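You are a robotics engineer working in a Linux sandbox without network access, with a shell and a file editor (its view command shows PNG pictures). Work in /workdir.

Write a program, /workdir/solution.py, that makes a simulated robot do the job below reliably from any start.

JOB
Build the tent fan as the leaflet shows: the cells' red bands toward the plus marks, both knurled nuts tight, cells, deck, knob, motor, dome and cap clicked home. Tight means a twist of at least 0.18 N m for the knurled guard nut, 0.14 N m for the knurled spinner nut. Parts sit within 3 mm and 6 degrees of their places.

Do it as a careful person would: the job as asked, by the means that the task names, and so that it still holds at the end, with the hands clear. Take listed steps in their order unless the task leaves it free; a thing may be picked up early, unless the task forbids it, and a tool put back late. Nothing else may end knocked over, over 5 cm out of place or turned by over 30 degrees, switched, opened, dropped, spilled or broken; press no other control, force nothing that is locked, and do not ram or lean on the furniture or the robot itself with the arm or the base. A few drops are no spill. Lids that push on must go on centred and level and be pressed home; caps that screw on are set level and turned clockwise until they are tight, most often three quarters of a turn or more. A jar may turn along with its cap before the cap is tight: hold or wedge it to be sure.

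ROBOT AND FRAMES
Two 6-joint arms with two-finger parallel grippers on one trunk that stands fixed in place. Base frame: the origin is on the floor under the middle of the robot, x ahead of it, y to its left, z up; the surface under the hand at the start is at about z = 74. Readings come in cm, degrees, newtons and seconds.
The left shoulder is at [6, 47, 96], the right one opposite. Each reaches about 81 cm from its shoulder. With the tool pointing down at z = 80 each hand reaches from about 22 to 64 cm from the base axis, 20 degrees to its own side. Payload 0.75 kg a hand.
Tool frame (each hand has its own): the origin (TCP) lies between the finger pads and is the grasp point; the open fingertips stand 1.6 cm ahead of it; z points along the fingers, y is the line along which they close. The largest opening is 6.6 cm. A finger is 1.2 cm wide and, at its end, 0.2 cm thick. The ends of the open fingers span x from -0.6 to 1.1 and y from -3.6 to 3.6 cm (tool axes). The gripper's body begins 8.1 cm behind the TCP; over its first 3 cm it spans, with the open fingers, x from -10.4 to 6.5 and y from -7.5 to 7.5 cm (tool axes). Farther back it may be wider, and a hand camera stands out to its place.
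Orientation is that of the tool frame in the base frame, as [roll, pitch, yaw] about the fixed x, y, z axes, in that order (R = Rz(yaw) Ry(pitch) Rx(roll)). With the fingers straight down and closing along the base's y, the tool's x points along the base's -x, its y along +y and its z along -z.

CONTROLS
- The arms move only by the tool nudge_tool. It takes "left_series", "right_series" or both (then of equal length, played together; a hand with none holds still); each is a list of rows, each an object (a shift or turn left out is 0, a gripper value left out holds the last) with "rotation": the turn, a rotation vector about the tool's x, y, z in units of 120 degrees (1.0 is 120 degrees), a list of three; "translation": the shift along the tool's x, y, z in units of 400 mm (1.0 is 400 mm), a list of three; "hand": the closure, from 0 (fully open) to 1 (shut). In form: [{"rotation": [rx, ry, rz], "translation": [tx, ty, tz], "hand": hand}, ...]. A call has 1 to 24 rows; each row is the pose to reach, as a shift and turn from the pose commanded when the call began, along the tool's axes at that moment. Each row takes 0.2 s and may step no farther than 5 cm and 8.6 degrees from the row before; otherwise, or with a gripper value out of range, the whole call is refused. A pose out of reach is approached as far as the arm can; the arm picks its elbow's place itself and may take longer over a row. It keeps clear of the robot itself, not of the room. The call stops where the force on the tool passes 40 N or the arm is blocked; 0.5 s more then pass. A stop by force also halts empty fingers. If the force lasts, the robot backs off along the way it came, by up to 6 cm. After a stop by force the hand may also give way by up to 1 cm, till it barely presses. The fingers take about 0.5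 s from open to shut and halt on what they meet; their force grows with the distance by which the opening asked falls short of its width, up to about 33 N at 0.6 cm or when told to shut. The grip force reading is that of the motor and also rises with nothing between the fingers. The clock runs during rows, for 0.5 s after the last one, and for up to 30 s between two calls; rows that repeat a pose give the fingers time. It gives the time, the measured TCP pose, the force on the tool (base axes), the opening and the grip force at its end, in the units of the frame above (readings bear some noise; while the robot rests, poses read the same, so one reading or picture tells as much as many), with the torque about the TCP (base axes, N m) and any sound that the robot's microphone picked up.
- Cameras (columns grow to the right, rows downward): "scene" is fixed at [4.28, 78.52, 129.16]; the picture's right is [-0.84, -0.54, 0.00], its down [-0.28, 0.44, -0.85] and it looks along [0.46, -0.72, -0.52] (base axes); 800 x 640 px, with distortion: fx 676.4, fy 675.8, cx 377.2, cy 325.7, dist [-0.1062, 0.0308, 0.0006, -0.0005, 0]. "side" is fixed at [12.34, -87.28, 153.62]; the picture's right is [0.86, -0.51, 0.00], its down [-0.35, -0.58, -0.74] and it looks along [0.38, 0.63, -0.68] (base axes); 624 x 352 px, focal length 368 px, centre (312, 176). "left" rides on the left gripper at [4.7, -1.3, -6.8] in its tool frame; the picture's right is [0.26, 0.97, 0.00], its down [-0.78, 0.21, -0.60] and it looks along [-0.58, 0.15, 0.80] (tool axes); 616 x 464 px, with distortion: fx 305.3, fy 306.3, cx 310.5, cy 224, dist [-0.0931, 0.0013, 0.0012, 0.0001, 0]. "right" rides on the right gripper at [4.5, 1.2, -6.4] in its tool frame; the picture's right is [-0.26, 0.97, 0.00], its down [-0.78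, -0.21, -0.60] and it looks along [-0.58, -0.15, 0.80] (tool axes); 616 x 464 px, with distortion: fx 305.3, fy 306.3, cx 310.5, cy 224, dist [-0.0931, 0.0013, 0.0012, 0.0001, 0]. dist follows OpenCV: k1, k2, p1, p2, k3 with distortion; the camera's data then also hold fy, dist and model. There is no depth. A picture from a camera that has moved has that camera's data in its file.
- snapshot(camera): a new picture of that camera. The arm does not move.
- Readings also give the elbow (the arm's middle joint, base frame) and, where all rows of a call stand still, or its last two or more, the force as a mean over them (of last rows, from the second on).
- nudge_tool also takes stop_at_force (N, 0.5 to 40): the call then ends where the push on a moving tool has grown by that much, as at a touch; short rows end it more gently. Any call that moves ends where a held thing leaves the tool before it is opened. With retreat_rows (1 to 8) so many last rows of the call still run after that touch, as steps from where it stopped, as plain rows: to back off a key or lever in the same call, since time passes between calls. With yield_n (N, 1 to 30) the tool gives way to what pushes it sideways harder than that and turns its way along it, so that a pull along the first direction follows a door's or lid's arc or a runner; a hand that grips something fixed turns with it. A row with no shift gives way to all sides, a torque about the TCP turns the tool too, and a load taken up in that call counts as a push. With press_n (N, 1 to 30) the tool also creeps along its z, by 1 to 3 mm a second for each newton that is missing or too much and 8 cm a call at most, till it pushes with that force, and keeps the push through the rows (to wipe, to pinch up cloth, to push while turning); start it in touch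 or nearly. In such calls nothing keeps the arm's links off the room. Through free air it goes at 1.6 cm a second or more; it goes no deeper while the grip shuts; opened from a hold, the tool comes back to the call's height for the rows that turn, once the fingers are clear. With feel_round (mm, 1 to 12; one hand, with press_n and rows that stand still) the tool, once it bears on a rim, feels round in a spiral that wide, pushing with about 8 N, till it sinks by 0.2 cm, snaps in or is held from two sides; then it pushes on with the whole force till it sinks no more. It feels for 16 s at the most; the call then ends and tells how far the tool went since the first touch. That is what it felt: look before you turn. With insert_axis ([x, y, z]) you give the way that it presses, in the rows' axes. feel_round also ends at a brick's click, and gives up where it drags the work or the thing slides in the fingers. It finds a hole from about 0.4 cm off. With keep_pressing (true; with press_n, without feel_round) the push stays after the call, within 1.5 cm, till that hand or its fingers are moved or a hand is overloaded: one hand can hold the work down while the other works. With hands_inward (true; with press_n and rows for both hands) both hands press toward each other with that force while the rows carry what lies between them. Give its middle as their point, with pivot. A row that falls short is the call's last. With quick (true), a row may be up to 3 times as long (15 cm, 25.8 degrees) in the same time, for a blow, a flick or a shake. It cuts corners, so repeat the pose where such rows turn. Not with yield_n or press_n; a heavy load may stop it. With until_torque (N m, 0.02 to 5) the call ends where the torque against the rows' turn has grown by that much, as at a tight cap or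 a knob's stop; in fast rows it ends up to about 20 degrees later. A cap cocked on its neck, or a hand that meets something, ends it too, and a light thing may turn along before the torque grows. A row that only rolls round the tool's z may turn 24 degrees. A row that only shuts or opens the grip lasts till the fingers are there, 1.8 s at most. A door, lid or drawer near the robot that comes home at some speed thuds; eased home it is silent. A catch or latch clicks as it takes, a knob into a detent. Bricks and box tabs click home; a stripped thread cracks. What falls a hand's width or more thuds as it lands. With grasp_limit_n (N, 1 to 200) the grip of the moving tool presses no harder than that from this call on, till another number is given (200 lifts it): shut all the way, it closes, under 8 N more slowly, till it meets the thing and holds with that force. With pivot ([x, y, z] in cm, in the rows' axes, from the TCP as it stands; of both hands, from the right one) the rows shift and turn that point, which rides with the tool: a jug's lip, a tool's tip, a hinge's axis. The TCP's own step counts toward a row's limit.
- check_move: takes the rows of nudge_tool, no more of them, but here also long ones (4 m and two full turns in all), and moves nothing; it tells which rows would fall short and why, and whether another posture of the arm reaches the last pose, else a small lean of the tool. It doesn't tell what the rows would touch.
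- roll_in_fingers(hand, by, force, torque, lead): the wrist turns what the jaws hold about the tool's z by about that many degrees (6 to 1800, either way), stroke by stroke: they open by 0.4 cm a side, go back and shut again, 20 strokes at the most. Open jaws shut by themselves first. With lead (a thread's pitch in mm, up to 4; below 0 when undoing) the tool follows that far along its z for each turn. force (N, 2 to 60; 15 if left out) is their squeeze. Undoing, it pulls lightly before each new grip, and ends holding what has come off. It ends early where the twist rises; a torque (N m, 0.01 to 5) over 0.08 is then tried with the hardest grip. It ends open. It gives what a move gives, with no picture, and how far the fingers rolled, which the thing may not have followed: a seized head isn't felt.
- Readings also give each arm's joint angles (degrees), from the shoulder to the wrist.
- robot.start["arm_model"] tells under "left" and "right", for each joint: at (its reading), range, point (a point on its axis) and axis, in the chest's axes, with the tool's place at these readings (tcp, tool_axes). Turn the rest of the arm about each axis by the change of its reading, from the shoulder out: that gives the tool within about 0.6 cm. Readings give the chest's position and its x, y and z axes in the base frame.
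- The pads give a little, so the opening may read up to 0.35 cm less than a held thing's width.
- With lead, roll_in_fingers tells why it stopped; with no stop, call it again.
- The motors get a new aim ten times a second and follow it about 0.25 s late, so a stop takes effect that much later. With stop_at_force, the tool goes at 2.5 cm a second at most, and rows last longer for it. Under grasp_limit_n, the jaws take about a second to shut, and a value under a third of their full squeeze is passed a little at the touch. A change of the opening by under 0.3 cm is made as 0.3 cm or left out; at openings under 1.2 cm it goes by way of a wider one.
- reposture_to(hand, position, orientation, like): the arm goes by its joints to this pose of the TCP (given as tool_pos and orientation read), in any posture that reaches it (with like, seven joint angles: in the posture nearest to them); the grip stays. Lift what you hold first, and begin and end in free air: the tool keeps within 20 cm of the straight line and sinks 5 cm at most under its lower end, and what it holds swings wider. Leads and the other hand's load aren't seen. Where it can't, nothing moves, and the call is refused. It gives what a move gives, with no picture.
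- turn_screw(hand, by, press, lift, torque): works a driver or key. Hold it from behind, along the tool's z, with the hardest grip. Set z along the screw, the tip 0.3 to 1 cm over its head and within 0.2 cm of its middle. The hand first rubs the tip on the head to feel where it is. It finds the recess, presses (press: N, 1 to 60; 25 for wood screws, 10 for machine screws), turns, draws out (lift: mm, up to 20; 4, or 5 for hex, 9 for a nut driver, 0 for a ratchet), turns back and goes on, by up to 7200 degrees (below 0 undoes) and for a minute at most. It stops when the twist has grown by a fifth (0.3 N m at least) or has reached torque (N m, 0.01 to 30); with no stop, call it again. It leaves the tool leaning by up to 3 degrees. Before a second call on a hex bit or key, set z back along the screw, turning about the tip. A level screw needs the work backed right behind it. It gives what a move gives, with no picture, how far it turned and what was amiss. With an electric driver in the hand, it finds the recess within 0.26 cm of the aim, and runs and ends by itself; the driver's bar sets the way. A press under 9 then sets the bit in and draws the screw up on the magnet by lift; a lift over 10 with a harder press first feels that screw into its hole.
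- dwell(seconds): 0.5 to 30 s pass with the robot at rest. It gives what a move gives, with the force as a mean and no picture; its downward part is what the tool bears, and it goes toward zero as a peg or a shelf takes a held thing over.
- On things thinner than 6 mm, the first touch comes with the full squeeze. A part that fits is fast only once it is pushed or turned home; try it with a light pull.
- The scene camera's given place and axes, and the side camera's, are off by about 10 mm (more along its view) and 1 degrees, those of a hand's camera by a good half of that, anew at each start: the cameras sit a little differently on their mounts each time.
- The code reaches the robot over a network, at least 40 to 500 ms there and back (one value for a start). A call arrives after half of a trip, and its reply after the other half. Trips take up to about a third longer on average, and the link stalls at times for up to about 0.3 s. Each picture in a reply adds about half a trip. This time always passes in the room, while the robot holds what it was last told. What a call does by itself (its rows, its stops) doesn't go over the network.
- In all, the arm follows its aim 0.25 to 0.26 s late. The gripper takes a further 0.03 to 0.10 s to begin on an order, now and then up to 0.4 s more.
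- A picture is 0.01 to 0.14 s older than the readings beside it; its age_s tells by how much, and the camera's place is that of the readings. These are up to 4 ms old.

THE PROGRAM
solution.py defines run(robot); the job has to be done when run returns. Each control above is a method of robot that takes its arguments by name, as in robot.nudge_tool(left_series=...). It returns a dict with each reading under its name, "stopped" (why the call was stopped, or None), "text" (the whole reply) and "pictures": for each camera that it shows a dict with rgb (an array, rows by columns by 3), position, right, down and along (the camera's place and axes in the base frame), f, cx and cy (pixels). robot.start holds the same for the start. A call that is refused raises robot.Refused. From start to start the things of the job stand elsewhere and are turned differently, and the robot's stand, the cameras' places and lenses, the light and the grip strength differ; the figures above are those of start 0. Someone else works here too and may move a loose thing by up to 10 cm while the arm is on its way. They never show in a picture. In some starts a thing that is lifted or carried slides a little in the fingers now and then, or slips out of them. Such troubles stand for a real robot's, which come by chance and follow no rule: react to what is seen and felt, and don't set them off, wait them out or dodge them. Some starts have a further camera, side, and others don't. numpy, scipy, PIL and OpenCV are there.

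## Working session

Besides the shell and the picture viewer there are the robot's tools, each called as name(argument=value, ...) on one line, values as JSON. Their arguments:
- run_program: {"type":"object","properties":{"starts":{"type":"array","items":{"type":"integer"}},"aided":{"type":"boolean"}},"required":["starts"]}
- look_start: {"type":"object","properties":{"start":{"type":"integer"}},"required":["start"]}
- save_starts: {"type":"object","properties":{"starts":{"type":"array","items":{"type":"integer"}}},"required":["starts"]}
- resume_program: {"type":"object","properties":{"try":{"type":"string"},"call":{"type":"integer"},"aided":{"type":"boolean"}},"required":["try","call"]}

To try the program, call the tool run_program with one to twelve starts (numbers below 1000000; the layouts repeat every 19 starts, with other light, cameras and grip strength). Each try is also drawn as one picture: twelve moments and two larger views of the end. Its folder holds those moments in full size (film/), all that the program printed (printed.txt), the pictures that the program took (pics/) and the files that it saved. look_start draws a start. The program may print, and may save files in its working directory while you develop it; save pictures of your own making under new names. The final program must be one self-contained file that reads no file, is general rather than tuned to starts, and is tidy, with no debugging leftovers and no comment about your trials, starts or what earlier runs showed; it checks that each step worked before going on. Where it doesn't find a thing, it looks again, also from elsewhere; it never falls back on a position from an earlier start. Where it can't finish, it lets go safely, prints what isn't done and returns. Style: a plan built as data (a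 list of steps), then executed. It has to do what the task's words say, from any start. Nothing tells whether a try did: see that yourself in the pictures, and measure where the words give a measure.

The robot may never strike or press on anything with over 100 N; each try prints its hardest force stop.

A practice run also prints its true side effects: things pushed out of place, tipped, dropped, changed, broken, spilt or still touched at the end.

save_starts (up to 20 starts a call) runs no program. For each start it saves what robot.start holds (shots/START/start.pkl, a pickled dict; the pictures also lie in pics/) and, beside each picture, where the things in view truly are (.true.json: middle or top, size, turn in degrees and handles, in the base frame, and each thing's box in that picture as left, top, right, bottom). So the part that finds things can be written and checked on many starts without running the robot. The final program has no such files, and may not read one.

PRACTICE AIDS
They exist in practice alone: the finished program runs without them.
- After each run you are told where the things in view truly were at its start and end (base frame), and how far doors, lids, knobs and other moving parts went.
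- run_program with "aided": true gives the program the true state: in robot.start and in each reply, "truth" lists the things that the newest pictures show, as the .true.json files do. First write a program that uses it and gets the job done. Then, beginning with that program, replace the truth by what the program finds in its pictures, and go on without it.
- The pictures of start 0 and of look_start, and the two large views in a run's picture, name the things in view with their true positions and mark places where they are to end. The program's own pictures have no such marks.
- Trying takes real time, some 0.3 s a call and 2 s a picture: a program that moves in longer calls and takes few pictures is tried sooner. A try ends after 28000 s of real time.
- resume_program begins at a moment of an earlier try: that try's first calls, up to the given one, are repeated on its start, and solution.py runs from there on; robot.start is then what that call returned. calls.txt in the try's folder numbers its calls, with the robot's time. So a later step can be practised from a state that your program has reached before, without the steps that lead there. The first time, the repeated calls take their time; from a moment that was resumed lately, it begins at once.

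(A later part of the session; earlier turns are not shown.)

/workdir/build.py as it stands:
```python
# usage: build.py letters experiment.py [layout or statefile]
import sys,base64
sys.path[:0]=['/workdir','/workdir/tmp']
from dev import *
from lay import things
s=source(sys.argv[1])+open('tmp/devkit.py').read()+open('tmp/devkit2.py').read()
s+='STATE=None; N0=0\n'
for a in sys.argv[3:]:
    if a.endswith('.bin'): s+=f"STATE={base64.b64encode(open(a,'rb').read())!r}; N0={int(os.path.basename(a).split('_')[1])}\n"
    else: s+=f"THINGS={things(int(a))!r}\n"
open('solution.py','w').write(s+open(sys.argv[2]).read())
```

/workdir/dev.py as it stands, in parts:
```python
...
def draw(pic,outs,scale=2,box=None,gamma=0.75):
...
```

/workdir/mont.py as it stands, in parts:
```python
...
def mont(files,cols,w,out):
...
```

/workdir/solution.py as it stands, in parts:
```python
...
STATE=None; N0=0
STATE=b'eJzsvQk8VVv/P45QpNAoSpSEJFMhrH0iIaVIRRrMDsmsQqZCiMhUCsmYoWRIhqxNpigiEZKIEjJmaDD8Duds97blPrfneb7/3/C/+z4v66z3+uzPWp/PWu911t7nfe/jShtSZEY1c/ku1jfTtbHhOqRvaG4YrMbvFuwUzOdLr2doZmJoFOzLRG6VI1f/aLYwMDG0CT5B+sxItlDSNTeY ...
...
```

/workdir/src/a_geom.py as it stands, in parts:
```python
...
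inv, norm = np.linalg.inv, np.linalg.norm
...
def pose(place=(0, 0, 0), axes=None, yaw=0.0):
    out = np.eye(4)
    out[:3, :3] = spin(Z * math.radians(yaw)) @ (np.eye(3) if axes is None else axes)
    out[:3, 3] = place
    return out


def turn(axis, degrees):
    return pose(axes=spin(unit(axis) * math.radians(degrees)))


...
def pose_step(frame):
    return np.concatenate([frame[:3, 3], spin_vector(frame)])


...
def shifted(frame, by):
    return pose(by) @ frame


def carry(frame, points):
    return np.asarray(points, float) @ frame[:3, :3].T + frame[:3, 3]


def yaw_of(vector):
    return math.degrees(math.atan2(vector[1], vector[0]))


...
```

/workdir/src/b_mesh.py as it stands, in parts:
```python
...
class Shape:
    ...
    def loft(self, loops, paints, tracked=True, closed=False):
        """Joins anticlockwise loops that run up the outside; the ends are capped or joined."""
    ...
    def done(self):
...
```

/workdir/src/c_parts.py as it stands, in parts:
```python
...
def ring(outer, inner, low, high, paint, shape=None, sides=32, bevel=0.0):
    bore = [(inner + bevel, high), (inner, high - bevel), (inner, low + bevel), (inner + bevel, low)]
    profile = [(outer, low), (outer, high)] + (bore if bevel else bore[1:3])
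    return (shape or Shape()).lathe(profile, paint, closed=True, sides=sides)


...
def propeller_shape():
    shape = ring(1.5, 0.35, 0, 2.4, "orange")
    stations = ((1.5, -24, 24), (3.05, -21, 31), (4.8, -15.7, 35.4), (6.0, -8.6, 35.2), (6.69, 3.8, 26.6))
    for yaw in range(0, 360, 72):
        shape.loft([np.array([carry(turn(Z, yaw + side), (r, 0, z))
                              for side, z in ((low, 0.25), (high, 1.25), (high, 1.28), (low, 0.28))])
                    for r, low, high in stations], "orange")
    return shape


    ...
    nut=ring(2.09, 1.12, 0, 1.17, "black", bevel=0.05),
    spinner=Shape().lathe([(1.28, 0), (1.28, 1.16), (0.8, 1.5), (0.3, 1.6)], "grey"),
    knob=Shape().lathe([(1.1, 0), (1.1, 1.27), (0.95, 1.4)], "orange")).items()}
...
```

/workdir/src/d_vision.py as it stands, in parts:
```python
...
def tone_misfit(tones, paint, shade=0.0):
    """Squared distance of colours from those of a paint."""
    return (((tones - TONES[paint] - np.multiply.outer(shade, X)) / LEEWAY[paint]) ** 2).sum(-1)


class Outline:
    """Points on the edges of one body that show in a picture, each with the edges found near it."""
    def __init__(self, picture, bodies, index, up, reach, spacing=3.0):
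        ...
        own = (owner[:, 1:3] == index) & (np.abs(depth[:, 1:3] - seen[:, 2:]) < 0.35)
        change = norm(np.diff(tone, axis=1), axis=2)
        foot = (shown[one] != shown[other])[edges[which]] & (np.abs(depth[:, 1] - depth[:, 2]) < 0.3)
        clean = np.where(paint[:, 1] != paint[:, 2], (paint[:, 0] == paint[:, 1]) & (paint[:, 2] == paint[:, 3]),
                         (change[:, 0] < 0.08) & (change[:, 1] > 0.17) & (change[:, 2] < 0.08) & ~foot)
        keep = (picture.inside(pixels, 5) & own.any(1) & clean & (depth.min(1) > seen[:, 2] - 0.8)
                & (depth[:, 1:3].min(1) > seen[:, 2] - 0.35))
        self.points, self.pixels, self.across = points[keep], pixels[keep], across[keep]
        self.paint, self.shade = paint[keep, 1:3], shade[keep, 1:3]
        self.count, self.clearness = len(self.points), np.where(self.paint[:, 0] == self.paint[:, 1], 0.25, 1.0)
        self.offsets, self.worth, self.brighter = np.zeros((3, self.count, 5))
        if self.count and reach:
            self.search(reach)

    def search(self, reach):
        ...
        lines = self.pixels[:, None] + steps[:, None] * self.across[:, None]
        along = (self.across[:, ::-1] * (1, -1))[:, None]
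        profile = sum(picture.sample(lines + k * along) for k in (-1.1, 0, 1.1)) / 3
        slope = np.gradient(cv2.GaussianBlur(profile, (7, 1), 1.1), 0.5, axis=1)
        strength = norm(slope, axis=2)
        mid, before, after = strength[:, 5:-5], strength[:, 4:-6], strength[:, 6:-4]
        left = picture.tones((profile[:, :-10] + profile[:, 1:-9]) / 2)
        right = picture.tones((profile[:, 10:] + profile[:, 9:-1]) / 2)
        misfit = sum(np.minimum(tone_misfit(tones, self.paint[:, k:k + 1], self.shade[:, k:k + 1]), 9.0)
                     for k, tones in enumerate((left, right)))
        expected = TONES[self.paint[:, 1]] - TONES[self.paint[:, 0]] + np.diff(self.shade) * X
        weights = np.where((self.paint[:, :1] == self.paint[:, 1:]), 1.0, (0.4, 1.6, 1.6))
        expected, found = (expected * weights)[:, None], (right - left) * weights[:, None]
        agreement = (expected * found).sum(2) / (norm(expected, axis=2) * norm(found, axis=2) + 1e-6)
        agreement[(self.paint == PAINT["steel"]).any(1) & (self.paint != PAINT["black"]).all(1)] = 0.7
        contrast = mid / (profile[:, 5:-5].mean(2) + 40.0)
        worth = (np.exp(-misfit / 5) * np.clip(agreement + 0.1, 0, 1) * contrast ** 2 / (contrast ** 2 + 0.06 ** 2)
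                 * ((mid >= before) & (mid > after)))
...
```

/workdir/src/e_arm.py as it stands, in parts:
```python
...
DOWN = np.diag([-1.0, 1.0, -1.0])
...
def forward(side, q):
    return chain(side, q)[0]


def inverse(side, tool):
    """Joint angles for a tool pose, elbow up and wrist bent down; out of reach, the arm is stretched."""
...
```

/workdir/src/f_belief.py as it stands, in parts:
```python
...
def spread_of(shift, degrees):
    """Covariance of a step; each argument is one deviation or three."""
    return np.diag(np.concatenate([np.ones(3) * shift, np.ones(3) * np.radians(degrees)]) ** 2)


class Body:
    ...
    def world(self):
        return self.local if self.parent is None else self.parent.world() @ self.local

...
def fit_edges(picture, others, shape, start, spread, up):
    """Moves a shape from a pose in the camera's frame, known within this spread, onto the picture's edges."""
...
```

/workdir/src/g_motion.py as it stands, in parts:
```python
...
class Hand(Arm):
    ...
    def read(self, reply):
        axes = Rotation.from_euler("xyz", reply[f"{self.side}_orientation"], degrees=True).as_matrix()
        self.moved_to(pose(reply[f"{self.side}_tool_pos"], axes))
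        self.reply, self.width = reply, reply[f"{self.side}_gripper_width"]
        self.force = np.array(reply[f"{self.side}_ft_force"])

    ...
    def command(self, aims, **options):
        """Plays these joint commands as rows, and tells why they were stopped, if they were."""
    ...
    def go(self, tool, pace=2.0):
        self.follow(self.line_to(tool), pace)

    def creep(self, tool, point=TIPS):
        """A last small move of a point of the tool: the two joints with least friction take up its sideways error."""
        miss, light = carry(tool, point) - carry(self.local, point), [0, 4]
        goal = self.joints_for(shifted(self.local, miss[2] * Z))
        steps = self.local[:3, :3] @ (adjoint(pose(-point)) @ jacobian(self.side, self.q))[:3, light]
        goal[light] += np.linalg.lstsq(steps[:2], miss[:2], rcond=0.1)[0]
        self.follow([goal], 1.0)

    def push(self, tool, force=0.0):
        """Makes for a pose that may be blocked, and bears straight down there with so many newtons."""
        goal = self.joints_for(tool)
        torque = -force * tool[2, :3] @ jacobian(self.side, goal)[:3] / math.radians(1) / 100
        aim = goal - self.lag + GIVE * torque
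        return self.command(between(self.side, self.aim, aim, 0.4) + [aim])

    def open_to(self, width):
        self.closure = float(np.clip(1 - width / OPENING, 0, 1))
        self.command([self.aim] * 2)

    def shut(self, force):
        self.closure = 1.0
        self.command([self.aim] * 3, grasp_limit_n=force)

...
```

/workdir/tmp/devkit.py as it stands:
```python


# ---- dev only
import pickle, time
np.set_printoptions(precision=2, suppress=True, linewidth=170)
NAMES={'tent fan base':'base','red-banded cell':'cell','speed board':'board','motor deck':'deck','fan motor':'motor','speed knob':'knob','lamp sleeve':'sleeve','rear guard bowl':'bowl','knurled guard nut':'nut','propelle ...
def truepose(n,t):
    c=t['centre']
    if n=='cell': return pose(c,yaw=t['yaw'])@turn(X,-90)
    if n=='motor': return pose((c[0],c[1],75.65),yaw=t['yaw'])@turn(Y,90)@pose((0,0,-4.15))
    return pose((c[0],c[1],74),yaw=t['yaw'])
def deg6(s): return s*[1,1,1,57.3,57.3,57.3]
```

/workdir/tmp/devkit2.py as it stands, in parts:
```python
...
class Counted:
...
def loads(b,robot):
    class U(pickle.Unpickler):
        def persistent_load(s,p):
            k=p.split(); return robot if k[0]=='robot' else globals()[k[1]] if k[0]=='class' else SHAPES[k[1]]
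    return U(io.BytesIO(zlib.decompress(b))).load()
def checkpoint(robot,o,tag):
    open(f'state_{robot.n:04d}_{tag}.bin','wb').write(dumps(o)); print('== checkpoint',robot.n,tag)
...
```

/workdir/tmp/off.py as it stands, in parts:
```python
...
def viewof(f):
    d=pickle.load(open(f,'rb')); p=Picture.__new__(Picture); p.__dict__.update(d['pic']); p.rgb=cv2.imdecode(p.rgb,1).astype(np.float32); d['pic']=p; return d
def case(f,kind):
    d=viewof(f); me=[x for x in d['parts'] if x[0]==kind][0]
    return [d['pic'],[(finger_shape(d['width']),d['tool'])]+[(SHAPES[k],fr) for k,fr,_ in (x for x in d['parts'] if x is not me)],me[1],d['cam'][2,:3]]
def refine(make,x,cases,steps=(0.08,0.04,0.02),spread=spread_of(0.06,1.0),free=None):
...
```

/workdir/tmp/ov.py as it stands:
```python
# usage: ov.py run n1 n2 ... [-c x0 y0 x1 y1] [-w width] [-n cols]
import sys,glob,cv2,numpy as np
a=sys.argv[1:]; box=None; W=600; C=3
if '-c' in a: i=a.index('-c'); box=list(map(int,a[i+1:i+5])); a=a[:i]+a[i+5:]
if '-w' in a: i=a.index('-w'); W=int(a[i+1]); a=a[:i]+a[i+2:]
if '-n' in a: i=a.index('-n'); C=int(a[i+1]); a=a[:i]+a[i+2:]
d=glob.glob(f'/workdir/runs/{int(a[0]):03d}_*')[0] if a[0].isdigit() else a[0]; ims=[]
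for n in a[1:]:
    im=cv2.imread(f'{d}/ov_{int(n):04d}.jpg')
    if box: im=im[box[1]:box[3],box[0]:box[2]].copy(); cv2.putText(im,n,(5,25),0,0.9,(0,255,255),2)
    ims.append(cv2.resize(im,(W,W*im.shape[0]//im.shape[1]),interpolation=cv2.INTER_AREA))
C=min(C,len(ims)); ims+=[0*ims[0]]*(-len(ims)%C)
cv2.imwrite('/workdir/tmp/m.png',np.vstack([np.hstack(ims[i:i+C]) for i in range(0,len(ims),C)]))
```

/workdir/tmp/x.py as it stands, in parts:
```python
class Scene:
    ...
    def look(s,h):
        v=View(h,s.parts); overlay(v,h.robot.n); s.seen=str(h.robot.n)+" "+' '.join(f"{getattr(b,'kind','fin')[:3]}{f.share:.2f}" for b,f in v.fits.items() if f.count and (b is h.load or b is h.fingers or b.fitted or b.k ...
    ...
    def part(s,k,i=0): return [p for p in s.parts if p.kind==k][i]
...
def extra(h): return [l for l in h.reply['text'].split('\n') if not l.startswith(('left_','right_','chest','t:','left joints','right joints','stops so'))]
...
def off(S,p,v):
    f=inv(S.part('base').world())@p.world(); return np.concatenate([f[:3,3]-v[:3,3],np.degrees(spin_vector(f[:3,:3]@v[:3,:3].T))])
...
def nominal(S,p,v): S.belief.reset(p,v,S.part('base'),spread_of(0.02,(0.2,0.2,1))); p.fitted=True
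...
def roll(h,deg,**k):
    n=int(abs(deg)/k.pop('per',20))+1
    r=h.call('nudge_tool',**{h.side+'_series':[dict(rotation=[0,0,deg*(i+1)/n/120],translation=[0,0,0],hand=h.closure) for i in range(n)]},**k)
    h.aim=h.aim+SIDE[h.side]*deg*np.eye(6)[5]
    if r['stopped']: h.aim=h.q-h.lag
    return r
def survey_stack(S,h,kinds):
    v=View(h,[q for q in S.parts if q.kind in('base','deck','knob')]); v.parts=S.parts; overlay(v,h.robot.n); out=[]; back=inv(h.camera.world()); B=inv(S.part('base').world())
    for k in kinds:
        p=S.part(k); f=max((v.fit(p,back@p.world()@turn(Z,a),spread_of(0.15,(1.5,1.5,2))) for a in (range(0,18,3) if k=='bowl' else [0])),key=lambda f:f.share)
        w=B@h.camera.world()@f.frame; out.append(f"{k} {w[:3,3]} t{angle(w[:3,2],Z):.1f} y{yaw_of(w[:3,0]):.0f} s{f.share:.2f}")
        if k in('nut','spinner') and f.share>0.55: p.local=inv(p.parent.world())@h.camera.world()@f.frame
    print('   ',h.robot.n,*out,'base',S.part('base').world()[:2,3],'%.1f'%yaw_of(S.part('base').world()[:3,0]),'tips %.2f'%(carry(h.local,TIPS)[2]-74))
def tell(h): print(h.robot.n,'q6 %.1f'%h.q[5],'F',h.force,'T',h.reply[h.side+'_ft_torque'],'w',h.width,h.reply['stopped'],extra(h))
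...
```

resume_program(try="029_start12", call=794)

```text
start 12: the program ran to its end; ended at 1001 s after 67 calls; force stops 0; side effects: tf spinner is still touched; picture: runs/030_start12/film.png
truly, at the start (base frame, cm): tent fan base middle [41.9, -2.1, 75.5], turned -8.0 degrees; speed board middle [27.6, 18.7, 75.6], turned 25.0 degrees; lamp sleeve middle [31.7, 44.8, 75.4], turned -116.0 degrees; rear guard bowl middle [63.4, 43.5, 75.9], turned 95.0 degrees; propeller middle [44.6, -26.0, 75.2], turned 155.0 degrees; red-banded cell middle [27.5, 32.3, 74.9], turned -159.0 degrees; red-banded cell middle [30.6, 9.3, 74.9], turned -69.0 degrees; red-banded cell middle [41.1, 24.6, 74.9], turned -31.0 degrees; red-banded cell middle [38.9, 10.3, 74.9], turned 61.0 degrees; motor deck middle [55.8, 14.0, 74.9], turned 1.0 degrees; speed knob middle [52.3, 2.4, 74.7], turned 171.0 degrees; fan motor middle [53.6, 27.2, 75.6], turned -31.0 degrees; knurled guard nut middle [56.5, -6.5, 74.6], turned 51.0 degrees; knurled spinner nut middle [32.5, -28.1, 74.8], turned -92.0 degrees; domed guard middle [45.6, -47.0, 76.1], turned 147.0 degrees; hub cap middle [60.3, -18.8, 74.7], turned -172.0 degrees
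truly, at the end (base frame, cm): tent fan base middle [45.7, 39.3, 75.5], turned 19.0 degrees; lamp sleeve middle [45.8, 39.3, 78.9], turned -85.0 degrees; rear guard bowl middle [45.5, 40.3, 82.6], turned 18.0 degrees; propeller middle [45.7, 40.5, 83.9], turned -129.0 degrees; motor deck middle [45.7, 39.3, 77.5], turned 19.0 degrees; speed knob middle [51.2, 36.6, 78.2], turned -103.0 degrees; fan motor middle [45.6, 40.2, 81.9], turned -72.0 degrees; knurled guard nut middle [45.6, 40.1, 81.7], turned 86.0 degrees; knurled spinner nut middle [45.5, 41.0, 85.8], turned 119.0 degrees; domed guard middle [45.6, -47.0, 76.1], turned 147.0 degrees; hub cap middle [60.3, -18.8, 74.7], turned -172.0 degrees
.17] t0.4 y100 s0.28 base [45.7  39.31] 20.3 tips 11.53
824 q6 151.8 F [ 0.4 -0.2  1.9] T [0.07, 0.13, -0.02] w 2.43 None []
825 q6 -147.5 F [0.3 0.7 5.3] T [0.01, 0.17, 0.03] w 2.43 None []
    tool [-0.05  0.09  0.12]
    829 propeller [-0.   -0.04  8.48] t0.6 y-154 s0.60 spinner [ 0.02 -0.03 11.09] t0.6 y100 s0.29 base [45.7  39.31] 20.3 tips 11.48
831 q6 152.3 F [ 1.5 -0.3  4.7] T [0.06, 0.17, -0.02] w 2.4 None []
832 q6 -147.6 F [-1.9 -0.2  4.2] T [0.01, -0.12, 0.06] w 2.4 None []
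    tool [-0.06  0.05  0.13]
    836 propeller [ 0.01 -0.03  8.48] t0.7 y-154 s0.60 spinner [ 0.03 -0.02 11.04] t0.6 y100 s0.29 base [45.7  39.31] 20.3 tips 11.44
838 q6 152.0 F [2.1 1.  4.1] T [0.1, 0.2, -0.01] w 2.49 None []
839 q6 -147.5 F [-1.2  0.2  5.4] T [-0.01, 0.28, 0.06] w 2.49 None []
    tool [-0.    0.09  0.15]
    843 propeller [ 0.03 -0.04  8.49] t0.7 y-154 s0.61 spinner [-0.35 -0.04 11.43] t1.5 y100 s0.18 base [45.7  39.31] 20.3 tips 11.36
845 q6 151.9 F [ 4.1 -1.2  7.1] T [0.03, 0.27, -0.03] w 2.43 None []
846 q6 85.4 F [ 2.7 -0.9  2.4] T [0.01, 0.05, -0.14] w 2.43 stopped in row 7 (left hand): the torque grew by the amount asked; the commanded pose is now the measured one ['stopped in row 7 (left hand): the torque grew by the amount asked; the commanded pose is now the measured one']
    tool [-0.07 -0.25  0.2 ]
== checkpoint 846 snug
847 q6 85.5 F [ 1.3 -1.8 14.1] T [0.04, 0.17, -0.16] w 2.43 None []
848 q6 84.9 F [ 1.5 -1.3 14.8] T [0.08, 0.15, 0.19] w 2.43 None []
849 q6 81.9 F [ 1.2 -1.  14.5] T [0.08, 0.13, 0.22] w 2.43 None []
850 q6 79.7 F [-2.1 -1.5 14. ] T [0.12, -0.04, 0.31] w 2.43 None []
851 q6 75.2 F [-3.9 -1.8 15.1] T [0.08, -0.04, 0.16] w 2.4 None []
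852 q6 72.7 F [-4.  -1.6 13.1] T [0.02, -0.04, 0.21] w 2.34 None []
853 q6 70.0 F [-1.3 -2.2 16.9] T [0.11, 0.38, 0.26] w 2.31 None []
854 q6 67.6 F [-4.6 -3.2 16. ] T [-0.08, 0.0, 0.35] w 2.31 None []
855 q6 64.8 F [-2.6 -2.4 17.8] T [0.14, 0.3, 0.29] w 2.28 None []
856 q6 62.0 F [-7.8 -1.7 15.9] T [-0.03, -0.08, 0.4] w 2.28 None []
857 q6 59.3 F [-5.5 -1.9 18. ] T [0.19, 0.28, 0.47] w 2.25 None []
858 q6 53.3 F [-0.9 -1.6  2.4] T [-0.03, -0.04, 0.03] w 0.0 stopped in row 1 (left hand): the held thing left the tool; the commanded pose is now the measured one ['stopped in row 1 (left hand): the held thing left the tool; the commanded pose is now the measured one']
    861 propeller [-0.15 -0.02  8.84] t3.3 y-152 s0.19 spinner [ 0.14 -0.17 11.43] t0.9 y100 s0.06 base [45.7  39.31] 20.3 tips 11.40
```

```bash
cd /workdir && cut -c1-170 runs/030_start12/printed.txt | head -36
```

```text
796 q6 147.7 F [2. 1. 3.] T [0.07, 0.07, 0.01] w 2.49 None []
797 q6 -151.6 F [-0.8  0.9  0.7] T [0.04, -0.07, 0.0] w 2.49 None ['heard: pop']
    tool [0.02 0.07 0.02]
799 q6 -151.7 F [4.3 0.  0.5] T [0.07, 0.15, -0.01] w 3.57 None ['heard: snap']
    801 propeller [-0.   -0.05  8.49] t0.7 y-154 s0.60 spinner [ 0.02 -0.04 11.4 ] t0.6 y100 s0.28 base [45.7  39.31] 20.3 tips 11.72
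803 q6 151.8 F [ 4.1 -0.5  4.6] T [0.07, 0.19, -0.01] w 2.4 None []
804 q6 -147.8 F [2.  0.9 2.7] T [0.1, 0.12, -0.01] w 2.4 None ['heard: pop']
    tool [-0.03  0.1   0.04]
806 q6 -147.6 F [2.3 0.7 0.5] T [0.04, 0.15, -0.05] w 3.6 None ['heard: snap']
    808 propeller [ 0.   -0.07  8.5 ] t0.7 y-154 s0.61 spinner [ 0.03 -0.02 11.28] t0.7 y100 s0.29 base [45.7  39.31] 20.3 tips 11.65
810 q6 151.9 F [1.2 0.  2.1] T [0.03, 0.12, -0.05] w 2.4 None []
811 q6 -147.7 F [ 1.9 -0.5  2.3] T [-0.01, 0.08, 0.01] w 2.4 None []
    tool [-0.03  0.08  0.06]
    815 propeller [ 0.   -0.08  8.49] t0.6 y-154 s0.61 spinner [ 0.04 -0.06 11.24] t0.4 y100 s0.29 base [45.7  39.31] 20.3 tips 11.57
817 q6 152.0 F [ 1.2 -0.1  2.3] T [0.04, 0.03, 0.0] w 2.49 None []
818 q6 -147.4 F [-1.   0.9  4.1] T [0.05, 0.11, 0.07] w 2.49 None ['heard: pop']
    tool [-0.08  0.05  0.07]
820 q6 -147.2 F [ 1.9  0.1 -1.2] T [0.03, 0.15, 0.02] w 3.6 None ['heard: snap']
    822 propeller [ 0.01 -0.07  8.48] t0.7 y-154 s0.59 spinner [ 0.05 -0.06 11.17] t0.4 y100 s0.28 base [45.7  39.31] 20.3 tips 11.53
824 q6 151.8 F [ 0.4 -0.2  1.9] T [0.07, 0.13, -0.02] w 2.43 None []
825 q6 -147.5 F [0.3 0.7 5.3] T [0.01, 0.17, 0.03] w 2.43 None []
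    tool [-0.05  0.09  0.12]
    829 propeller [-0.   -0.04  8.48] t0.6 y-154 s0.60 spinner [ 0.02 -0.03 11.09] t0.6 y100 s0.29 base [45.7  39.31] 20.3 tips 11.48
831 q6 152.3 F [ 1.5 -0.3  4.7] T [0.06, 0.17, -0.02] w 2.4 None []
832 q6 -147.6 F [-1.9 -0.2  4.2] T [0.01, -0.12, 0.06] w 2.4 None []
    tool [-0.06  0.05  0.13]
    836 propeller [ 0.01 -0.03  8.48] t0.7 y-154 s0.60 spinner [ 0.03 -0.02 11.04] t0.6 y100 s0.29 base [45.7  39.31] 20.3 tips 11.44
838 q6 152.0 F [2.1 1.  4.1] T [0.1, 0.2, -0.01] w 2.49 None []
839 q6 -147.5 F [-1.2  0.2  5.4] T [-0.01, 0.28, 0.06] w 2.49 None []
    tool [-0.    0.09  0.15]
    843 propeller [ 0.03 -0.04  8.49] t0.7 y-154 s0.61 spinner [-0.35 -0.04 11.43] t1.5 y100 s0.18 base [45.7  39.31] 20.3 tips 11.36
845 q6 151.9 F [ 4.1 -1.2  7.1] T [0.03, 0.27, -0.03] w 2.43 None []
846 q6 85.4 F [ 2.7 -0.9  2.4] T [0.01, 0.05, -0.14] w 2.43 stopped in row 7 (left hand): the torque grew by the amount asked; the commanded pose is now the measured one 
    tool [-0.07 -0.25  0.2 ]
== checkpoint 846 snug
847 q6 85.5 F [ 1.3 -1.8 14.1] T [0.04, 0.17, -0.16] w 2.43 None []
```

```bash
cd /workdir; ls runs/029_start12 | grep ov_ | sed 's/ov_0//;s/.jpg//' | tr '\n' ' '; ./py tmp/ov.py 29 770 777 787 -w 520 -c 300 130 880 640; cp tmp/m.png tmp/m1.png;  ./py tmp/ov.py 30 836 843 861 -w 520 -c 300 130 880 640; ./py -c "
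import cv2,numpy as np
cv2.imwrite('tmp/m.png',np.vstack([cv2.imread('tmp/m1.png'),cv2.imread('tmp/m.png')]))"
```

```text
730 733 735 739 741 743 745 747 751 754 757 760 762 766 768 770 773 775 777 779 787 790 799 804 809 814 819 824 829 834 
```

View /workdir/tmp/m.png

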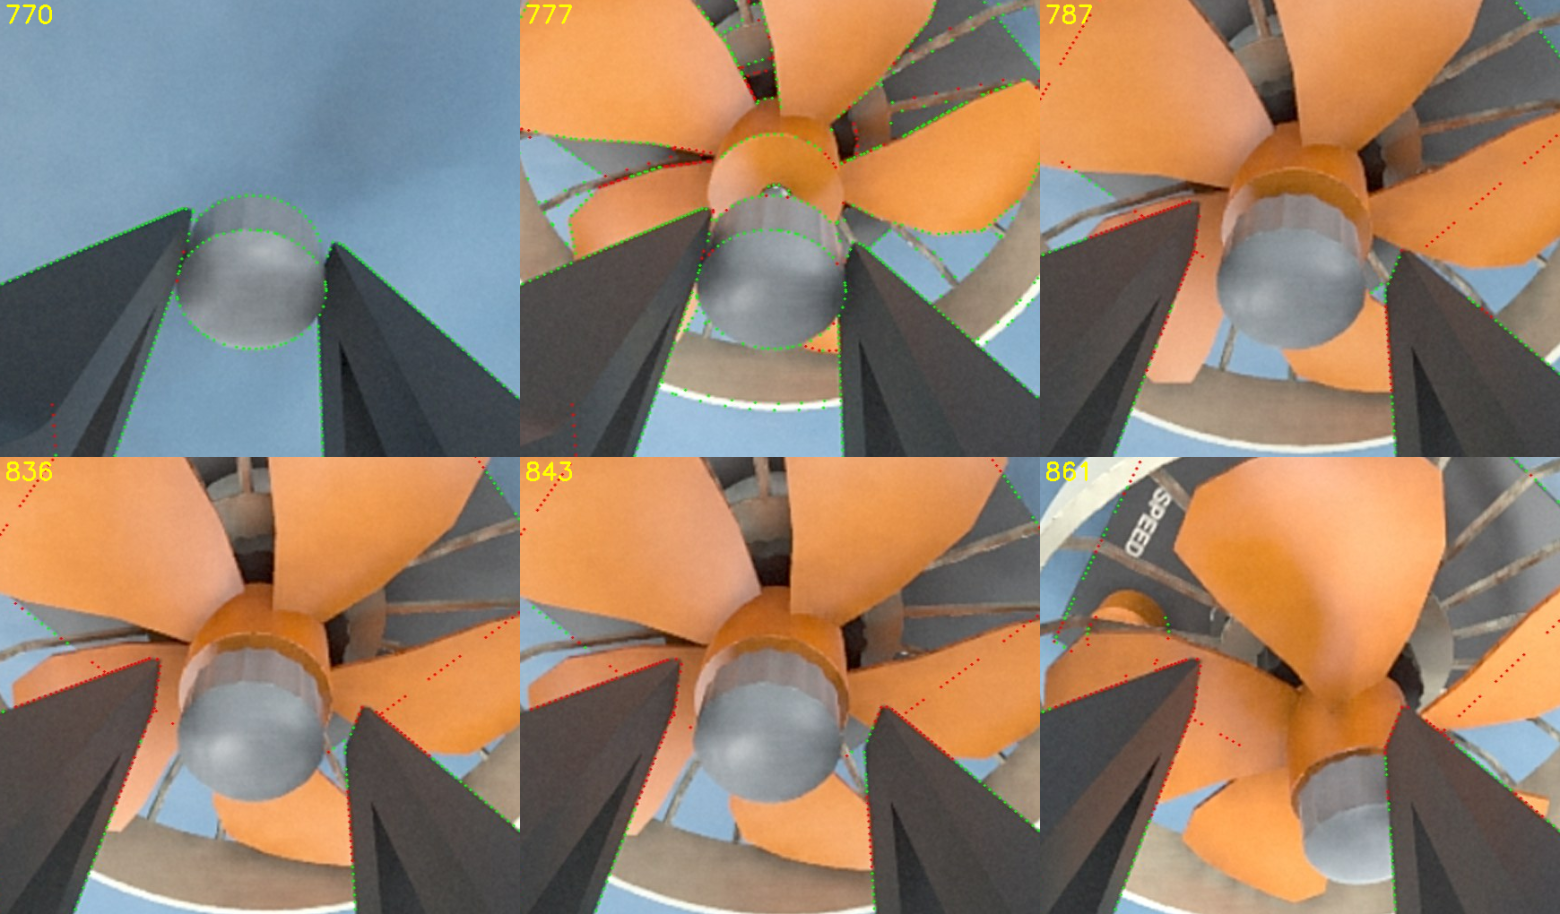

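```bash
cd /workdir && cat > tmp/t.py <<'EOF'
exec(open('/workdir/tmp/off.py').read())
F=['runs/029_start12/view_%04d.pkl'%n for n in (773,775,777,779)]+['runs/028_start12/view_%04d.pkl'%n for n in (727,725)]
F=[f for f in F if os.path.exists(f)]
cases=[case(f,'propeller') for f in F]; cams=[viewof(f)['cam'] for f in F]
for c,cam in zip(cases,cams):
    w=cam@c[2]; w[2,3]=82.35; c[2]=inv(cam)@w
def make(x):
    shape = ring(x[0], 0.33, 0, x[1], "orange",bevel=0.05)
    st=np.array(x[4:]).reshape(5,3)*[1,25,25]
    for yaw in range(0, 360, 72):
        shape.loft([np.array([carry(turn(Z, yaw + side), (r, 0, z)) for side, z in ((low, x[2]), (high, x[3]), (high, x[3]+0.03), (low, x[2]+0.03))]) for r, low, high in st], "orange")
    return shape
st=(np.array(((1.5, -24, 24), (3.05, -21, 31), (4.8, -15.7, 35.4), (6.0, -8.6, 35.2), (6.69, 3.8, 26.6)))/[1,25,25]).ravel()
for dz in (0,0.07,0.14):
  for sc in (1,1.012):
    x=[1.5,2.4,0.25+dz,1.25+dz,*(st*np.tile([sc,1,1],5))]; sh=make(x).done()
    print(dz,sc,np.array([fit_edges(c[0],c[1],sh,c[2],spread_of((0.05,0.05,0.003),(0.3,0.3,1)),c[3]).share for c in cases]))
x=refine(make,[1.5,2.4,0.32,1.32,*st],cases[1:5:1],steps=(0.08,0.04),spread=spread_of((0.04,0.04,0.003),(0.2,0.2,1)))
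print(x[4:].reshape(5,3)*[1,25,25])
ims=[]
for c in cases[1:5:2]:
    sh=make(x).done(); o=Outline(c[0],[(sh,c[2])]+c[1],0,c[3],3); ims.append(draw(c[0],[(o,c[2])],2,8))
mont(ims,2,700,'tmp/m.png')
EOF
time ./py tmp/t.py
```

```text
0 1 [0.62 0.62 0.6  0.58 0.57 0.57]
0 1.012 [0.61 0.61 0.6  0.61 0.58 0.57]
0.07 1 [0.61 0.62 0.59 0.6  0.59 0.58]
0.07 1.012 [0.55 0.55 0.57 0.57 0.56 0.54]
0.14 1 [0.59 0.59 0.58 0.6  0.58 0.57]
0.14 1.012 [0.48 0.49 0.5  0.5  0.52 0.5 ]
[ 1.5   2.4   0.32  1.32  1.5  -0.96  0.96  3.05 -0.84  1.24  4.8  -0.63  1.42  6.   -0.34  1.41  6.69  0.15  1.06] [0.61 0.6  0.6  0.59]
[ 1.5   2.56  0.32  1.32  1.5  -0.96  0.96  3.05 -0.84  1.24  4.8  -0.63  1.42  6.   -0.34  1.41  6.69  0.15  1.06] [0.63 0.61 0.61 0.58]
[ 1.5   2.56  0.32  1.32  1.5  -0.96  0.96  3.05 -0.84  1.24  4.84 -0.63  1.42  6.   -0.34  1.41  6.69  0.15  1.06] [0.64 0.62 0.61 0.59]
[[  1.5  -24.    24.  ]
 [  3.05 -21.    31.  ]
 [  4.84 -15.7   35.4 ]
 [  6.    -8.6   35.2 ]
 [  6.69   3.8   26.6 ]]
real	0m21.649s
user	0m19.346s
sys	0m1.532s
```

View /workdir/tmp/m.png

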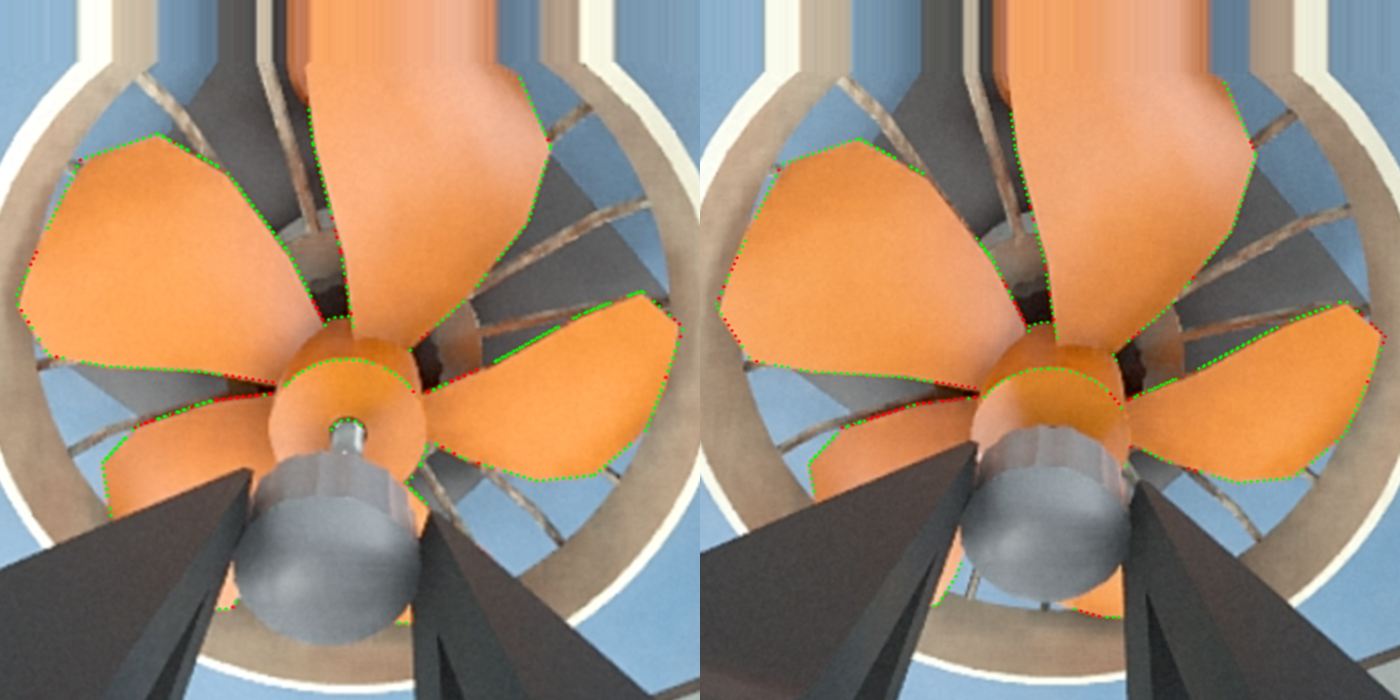

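```bash
cd /workdir && python3 - <<'EOF'
f='src/c_parts.py'; s=open(f).read()
s=s.replace('((low, 0.25), (high, 1.25), (high, 1.28), (low, 0.28))','((low, 0.33), (high, 1.33), (high, 1.36), (low, 0.36))').replace('(4.8, -15.7, 35.4), (6.0, -8.6, 35.2), (6.69, 3.8, 26.6)','(4.83, -15.7, 35.4), (6.02, -8.6, 35.2), (6.71, 3.8, 26.6)').replace('ring(1.5, 0.35, 0, 2.4, "orange")','ring(1.51, 0.33, 0, 2.44, "orange")')
s=s.replace('[(1.28, 0), (1.28, 1.16), (0.8, 1.5), (0.3, 1.6)]','[(1.295, 0), (1.295, 1.17), (0.8, 1.5), (0.3, 1.6)]')
open(f,'w').write(s)
f='src/d_vision.py'; s=open(f).read()
s=s.replace('''self.paint, self.shade = paint[keep, 1:3], shade[keep, 1:3]''','''self.paint, self.shade, self.own = paint[keep, 1:3], shade[keep, 1:3], own[keep]''')
s=s.replace('''        misfit = sum(np.minimum(tone_misfit(tones, self.paint[:, k:k + 1], self.shade[:, k:k + 1]), 9.0)
                     for k, tones in enumerate((left, right)))''','''        worst = np.where(self.own, 9.0, 4.5)
        misfit = sum(np.minimum(tone_misfit(tones, self.paint[:, [k]], self.shade[:, [k]]), worst[:, [k]])
                     for k, tones in enumerate((left, right)))''')
open(f,'w').write(s)
EOF
cat >> tmp/x1.py <<'EOF'
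def twist(h,deg,x,per,**k):
    n=int(math.ceil(abs(deg)/per)); T=forward(h.side,h.aim)
    return h.command([inverse(h.side,T@pose((x,0,0))@turn(Z,deg*(i+1)/n)@pose((-x,0,0))) for i in range(n)],**k)
def centre_at(S,h,z,x):
    G=lambda: pose(carry(S.part('base').world(),(0,0,z)),DOWN,yaw_of(-h.local[:3,0]))@pose((-x,0,-1.55))
    h.go(shifted(G(),2*Z)); h.go(shifted(G(),1.0*Z)); S.look(h); goal=G(); print(S.seen)
    for up in (0.65,0.3,0): h.creep(shifted(goal,up*Z),1.55*Z)
    print('      off',deg6(pose_step(inv(goal)@h.local))); return goal
EOF
cat > tmp/x1b.py <<'EOF'
def run(robot):
    robot=Counted(robot,N0); S=loads(base64.b64decode(STATE),robot); L,R=S.hands['left'],S.hands['right']
    b=S.part('base'); K=('propeller','spinner'); pr=S.part('propeller'); p=S.part('spinner'); pr.known=True
    nominal(S,pr,pose((0,0,8.47),yaw=-155)); nominal(S,p,pose((0,0,10.87))); roll(L,L.q[5]-20)
    goal=centre_at(S,L,11.25,0.3); L.shut(200); tell(L)
    for f in (10,16,22):
        L.push(goal,f); tell(L)
        if extra(L): break
    L.push(goal,10); tell(L); print(L.local[:3,3]-goal[:3,3]); checkpoint(robot,S,'pressing')
    for k in range(14):
        twist(L,2,0.3,2); print('q6 %.1f'%L.q[5],L.force,L.reply['left_ft_torque'][2],L.width,L.reply['left_grasp_force'],extra(L))
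        if extra(L) or L.reply['left_ft_torque'][2]>0.5: break
    print(L.local[:3,3]-goal[:3,3]); L.push(goal); L.open_to(3.6); tell(L); L.go(shifted(L.local,3*Z)); survey_stack(S,L,K); checkpoint(robot,S,'tight')
EOF
cat tmp/x1.py tmp/x1b.py > tmp/x.py; ./py build.py abcdefghij tmp/x.py runs/029_start12/state_0834*.bin
```

```text
(no output)
```

resume_program(try="029_start12", call=834)

```text
start 12: the program ran to its end; ended at 1021 s after 30 calls; force stops 0; side effects: none; picture: runs/031_start12/film.png
truly, at the start (base frame, cm): tent fan base middle [41.9, -2.1, 75.5], turned -8.0 degrees; speed board middle [27.6, 18.7, 75.6], turned 25.0 degrees; lamp sleeve middle [31.7, 44.8, 75.4], turned -116.0 degrees; rear guard bowl middle [63.4, 43.5, 75.9], turned 95.0 degrees; propeller middle [44.6, -26.0, 75.2], turned 155.0 degrees; red-banded cell middle [27.5, 32.3, 74.9], turned -159.0 degrees; red-banded cell middle [30.6, 9.3, 74.9], turned -69.0 degrees; red-banded cell middle [41.1, 24.6, 74.9], turned -31.0 degrees; red-banded cell middle [38.9, 10.3, 74.9], turned 61.0 degrees; motor deck middle [55.8, 14.0, 74.9], turned 1.0 degrees; speed knob middle [52.3, 2.4, 74.7], turned 171.0 degrees; fan motor middle [53.6, 27.2, 75.6], turned -31.0 degrees; knurled guard nut middle [56.5, -6.5, 74.6], turned 51.0 degrees; knurled spinner nut middle [32.5, -28.1, 74.8], turned -92.0 degrees; domed guard middle [45.6, -47.0, 76.1], turned 147.0 degrees; hub cap middle [60.3, -18.8, 74.7], turned -172.0 degrees
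truly, at the end (base frame, cm): tent fan base middle [45.7, 39.3, 75.5], turned 19.0 degrees; lamp sleeve middle [45.6, 39.3, 78.8], turned -84.0 degrees; rear guard bowl middle [45.6, 39.3, 82.3], turned 18.0 degrees; propeller middle [45.8, 39.2, 83.5], turned -135.0 degrees; motor deck middle [45.7, 39.3, 77.5], turned 19.0 degrees; speed knob middle [51.2, 36.5, 78.2], turned -103.0 degrees; knurled guard nut middle [45.7, 39.3, 81.3], turned 87.0 degrees; knurled spinner nut middle [45.7, 39.3, 85.5], turned 144.0 degrees; domed guard middle [45.6, -47.0, 76.1], turned 147.0 degrees; hub cap middle [60.3, -18.8, 74.7], turned -172.0 degrees
838 fin0.72 dec0.80 bow0.77 pro0.69 nut0.25 spi0.81
      off [-0.02 -0.04  0.05 -0.13  0.38 -0.07]
842 q6 20.6 F [1.2 0.2 4.2] T [-0.03, 0.23, 0.05] w 2.49 None []
843 q6 20.2 F [ 0.9  1.  16.2] T [0.08, 0.08, 0.0] w 2.49 None []
844 q6 20.2 F [ 0.  1. 22.] T [0.03, -0.17, -0.01] w 2.49 None ['heard: snap']
845 q6 20.1 F [ 2.9 -0.5 14.7] T [0.04, 0.11, -0.02] w 2.49 None []
[-0.02  0.04 -0.2 ]
== checkpoint 845 pressing
q6 19.4 [ 2.3 -0.1 15.2] 0.11 2.49 33.3 []
q6 17.7 [ 0.4  0.4 13.9] 0.16 2.49 33.2 []
q6 15.4 [ 0.9  0.8 14.7] 0.23 2.49 32.7 []
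q6 13.6 [ 0.2  0.1 13.3] 0.24 2.49 32.5 []
q6 11.8 [-0.1  1.1 14.2] 0.22 2.49 33.2 []
q6 9.6 [-0.7 -0.5 13.5] 0.23 2.49 32.9 []
q6 7.6 [-0.8  0.1 12.8] 0.24 2.49 32.8 []
q6 6.2 [-0.7  0.5 12.9] 0.34 2.49 32.7 []
q6 4.1 [-1.7  0.6 12.5] 0.33 2.49 32.7 []
q6 2.4 [-0.9  0.9 11.8] 0.28 2.49 32.8 []
q6 0.8 [-0.7  0.  12.3] 0.37 2.49 32.9 []
q6 -2.0 [-0.7  0.5 11.7] 0.23 2.49 32.9 []
q6 -4.4 [ 2.1 -0.6 11.2] 0.23 2.46 33.3 []
q6 -6.6 [ 1.6 -0.2  9.9] 0.16 2.46 32.5 []
[-0.1  -0.09 -0.31]
862 q6 19.5 F [ 1.8 -1.1  0.8] T [-0.07, 0.03, 0.05] w 3.54 None []
    864 propeller [-0.08  0.04  8.41] t0.3 y-151 s0.67 spinner [-0.04  0.   10.82] t0.4 y0 s0.87 base [45.72 39.3 ] 16.5 tips 14.00
== checkpoint 864 tight
```

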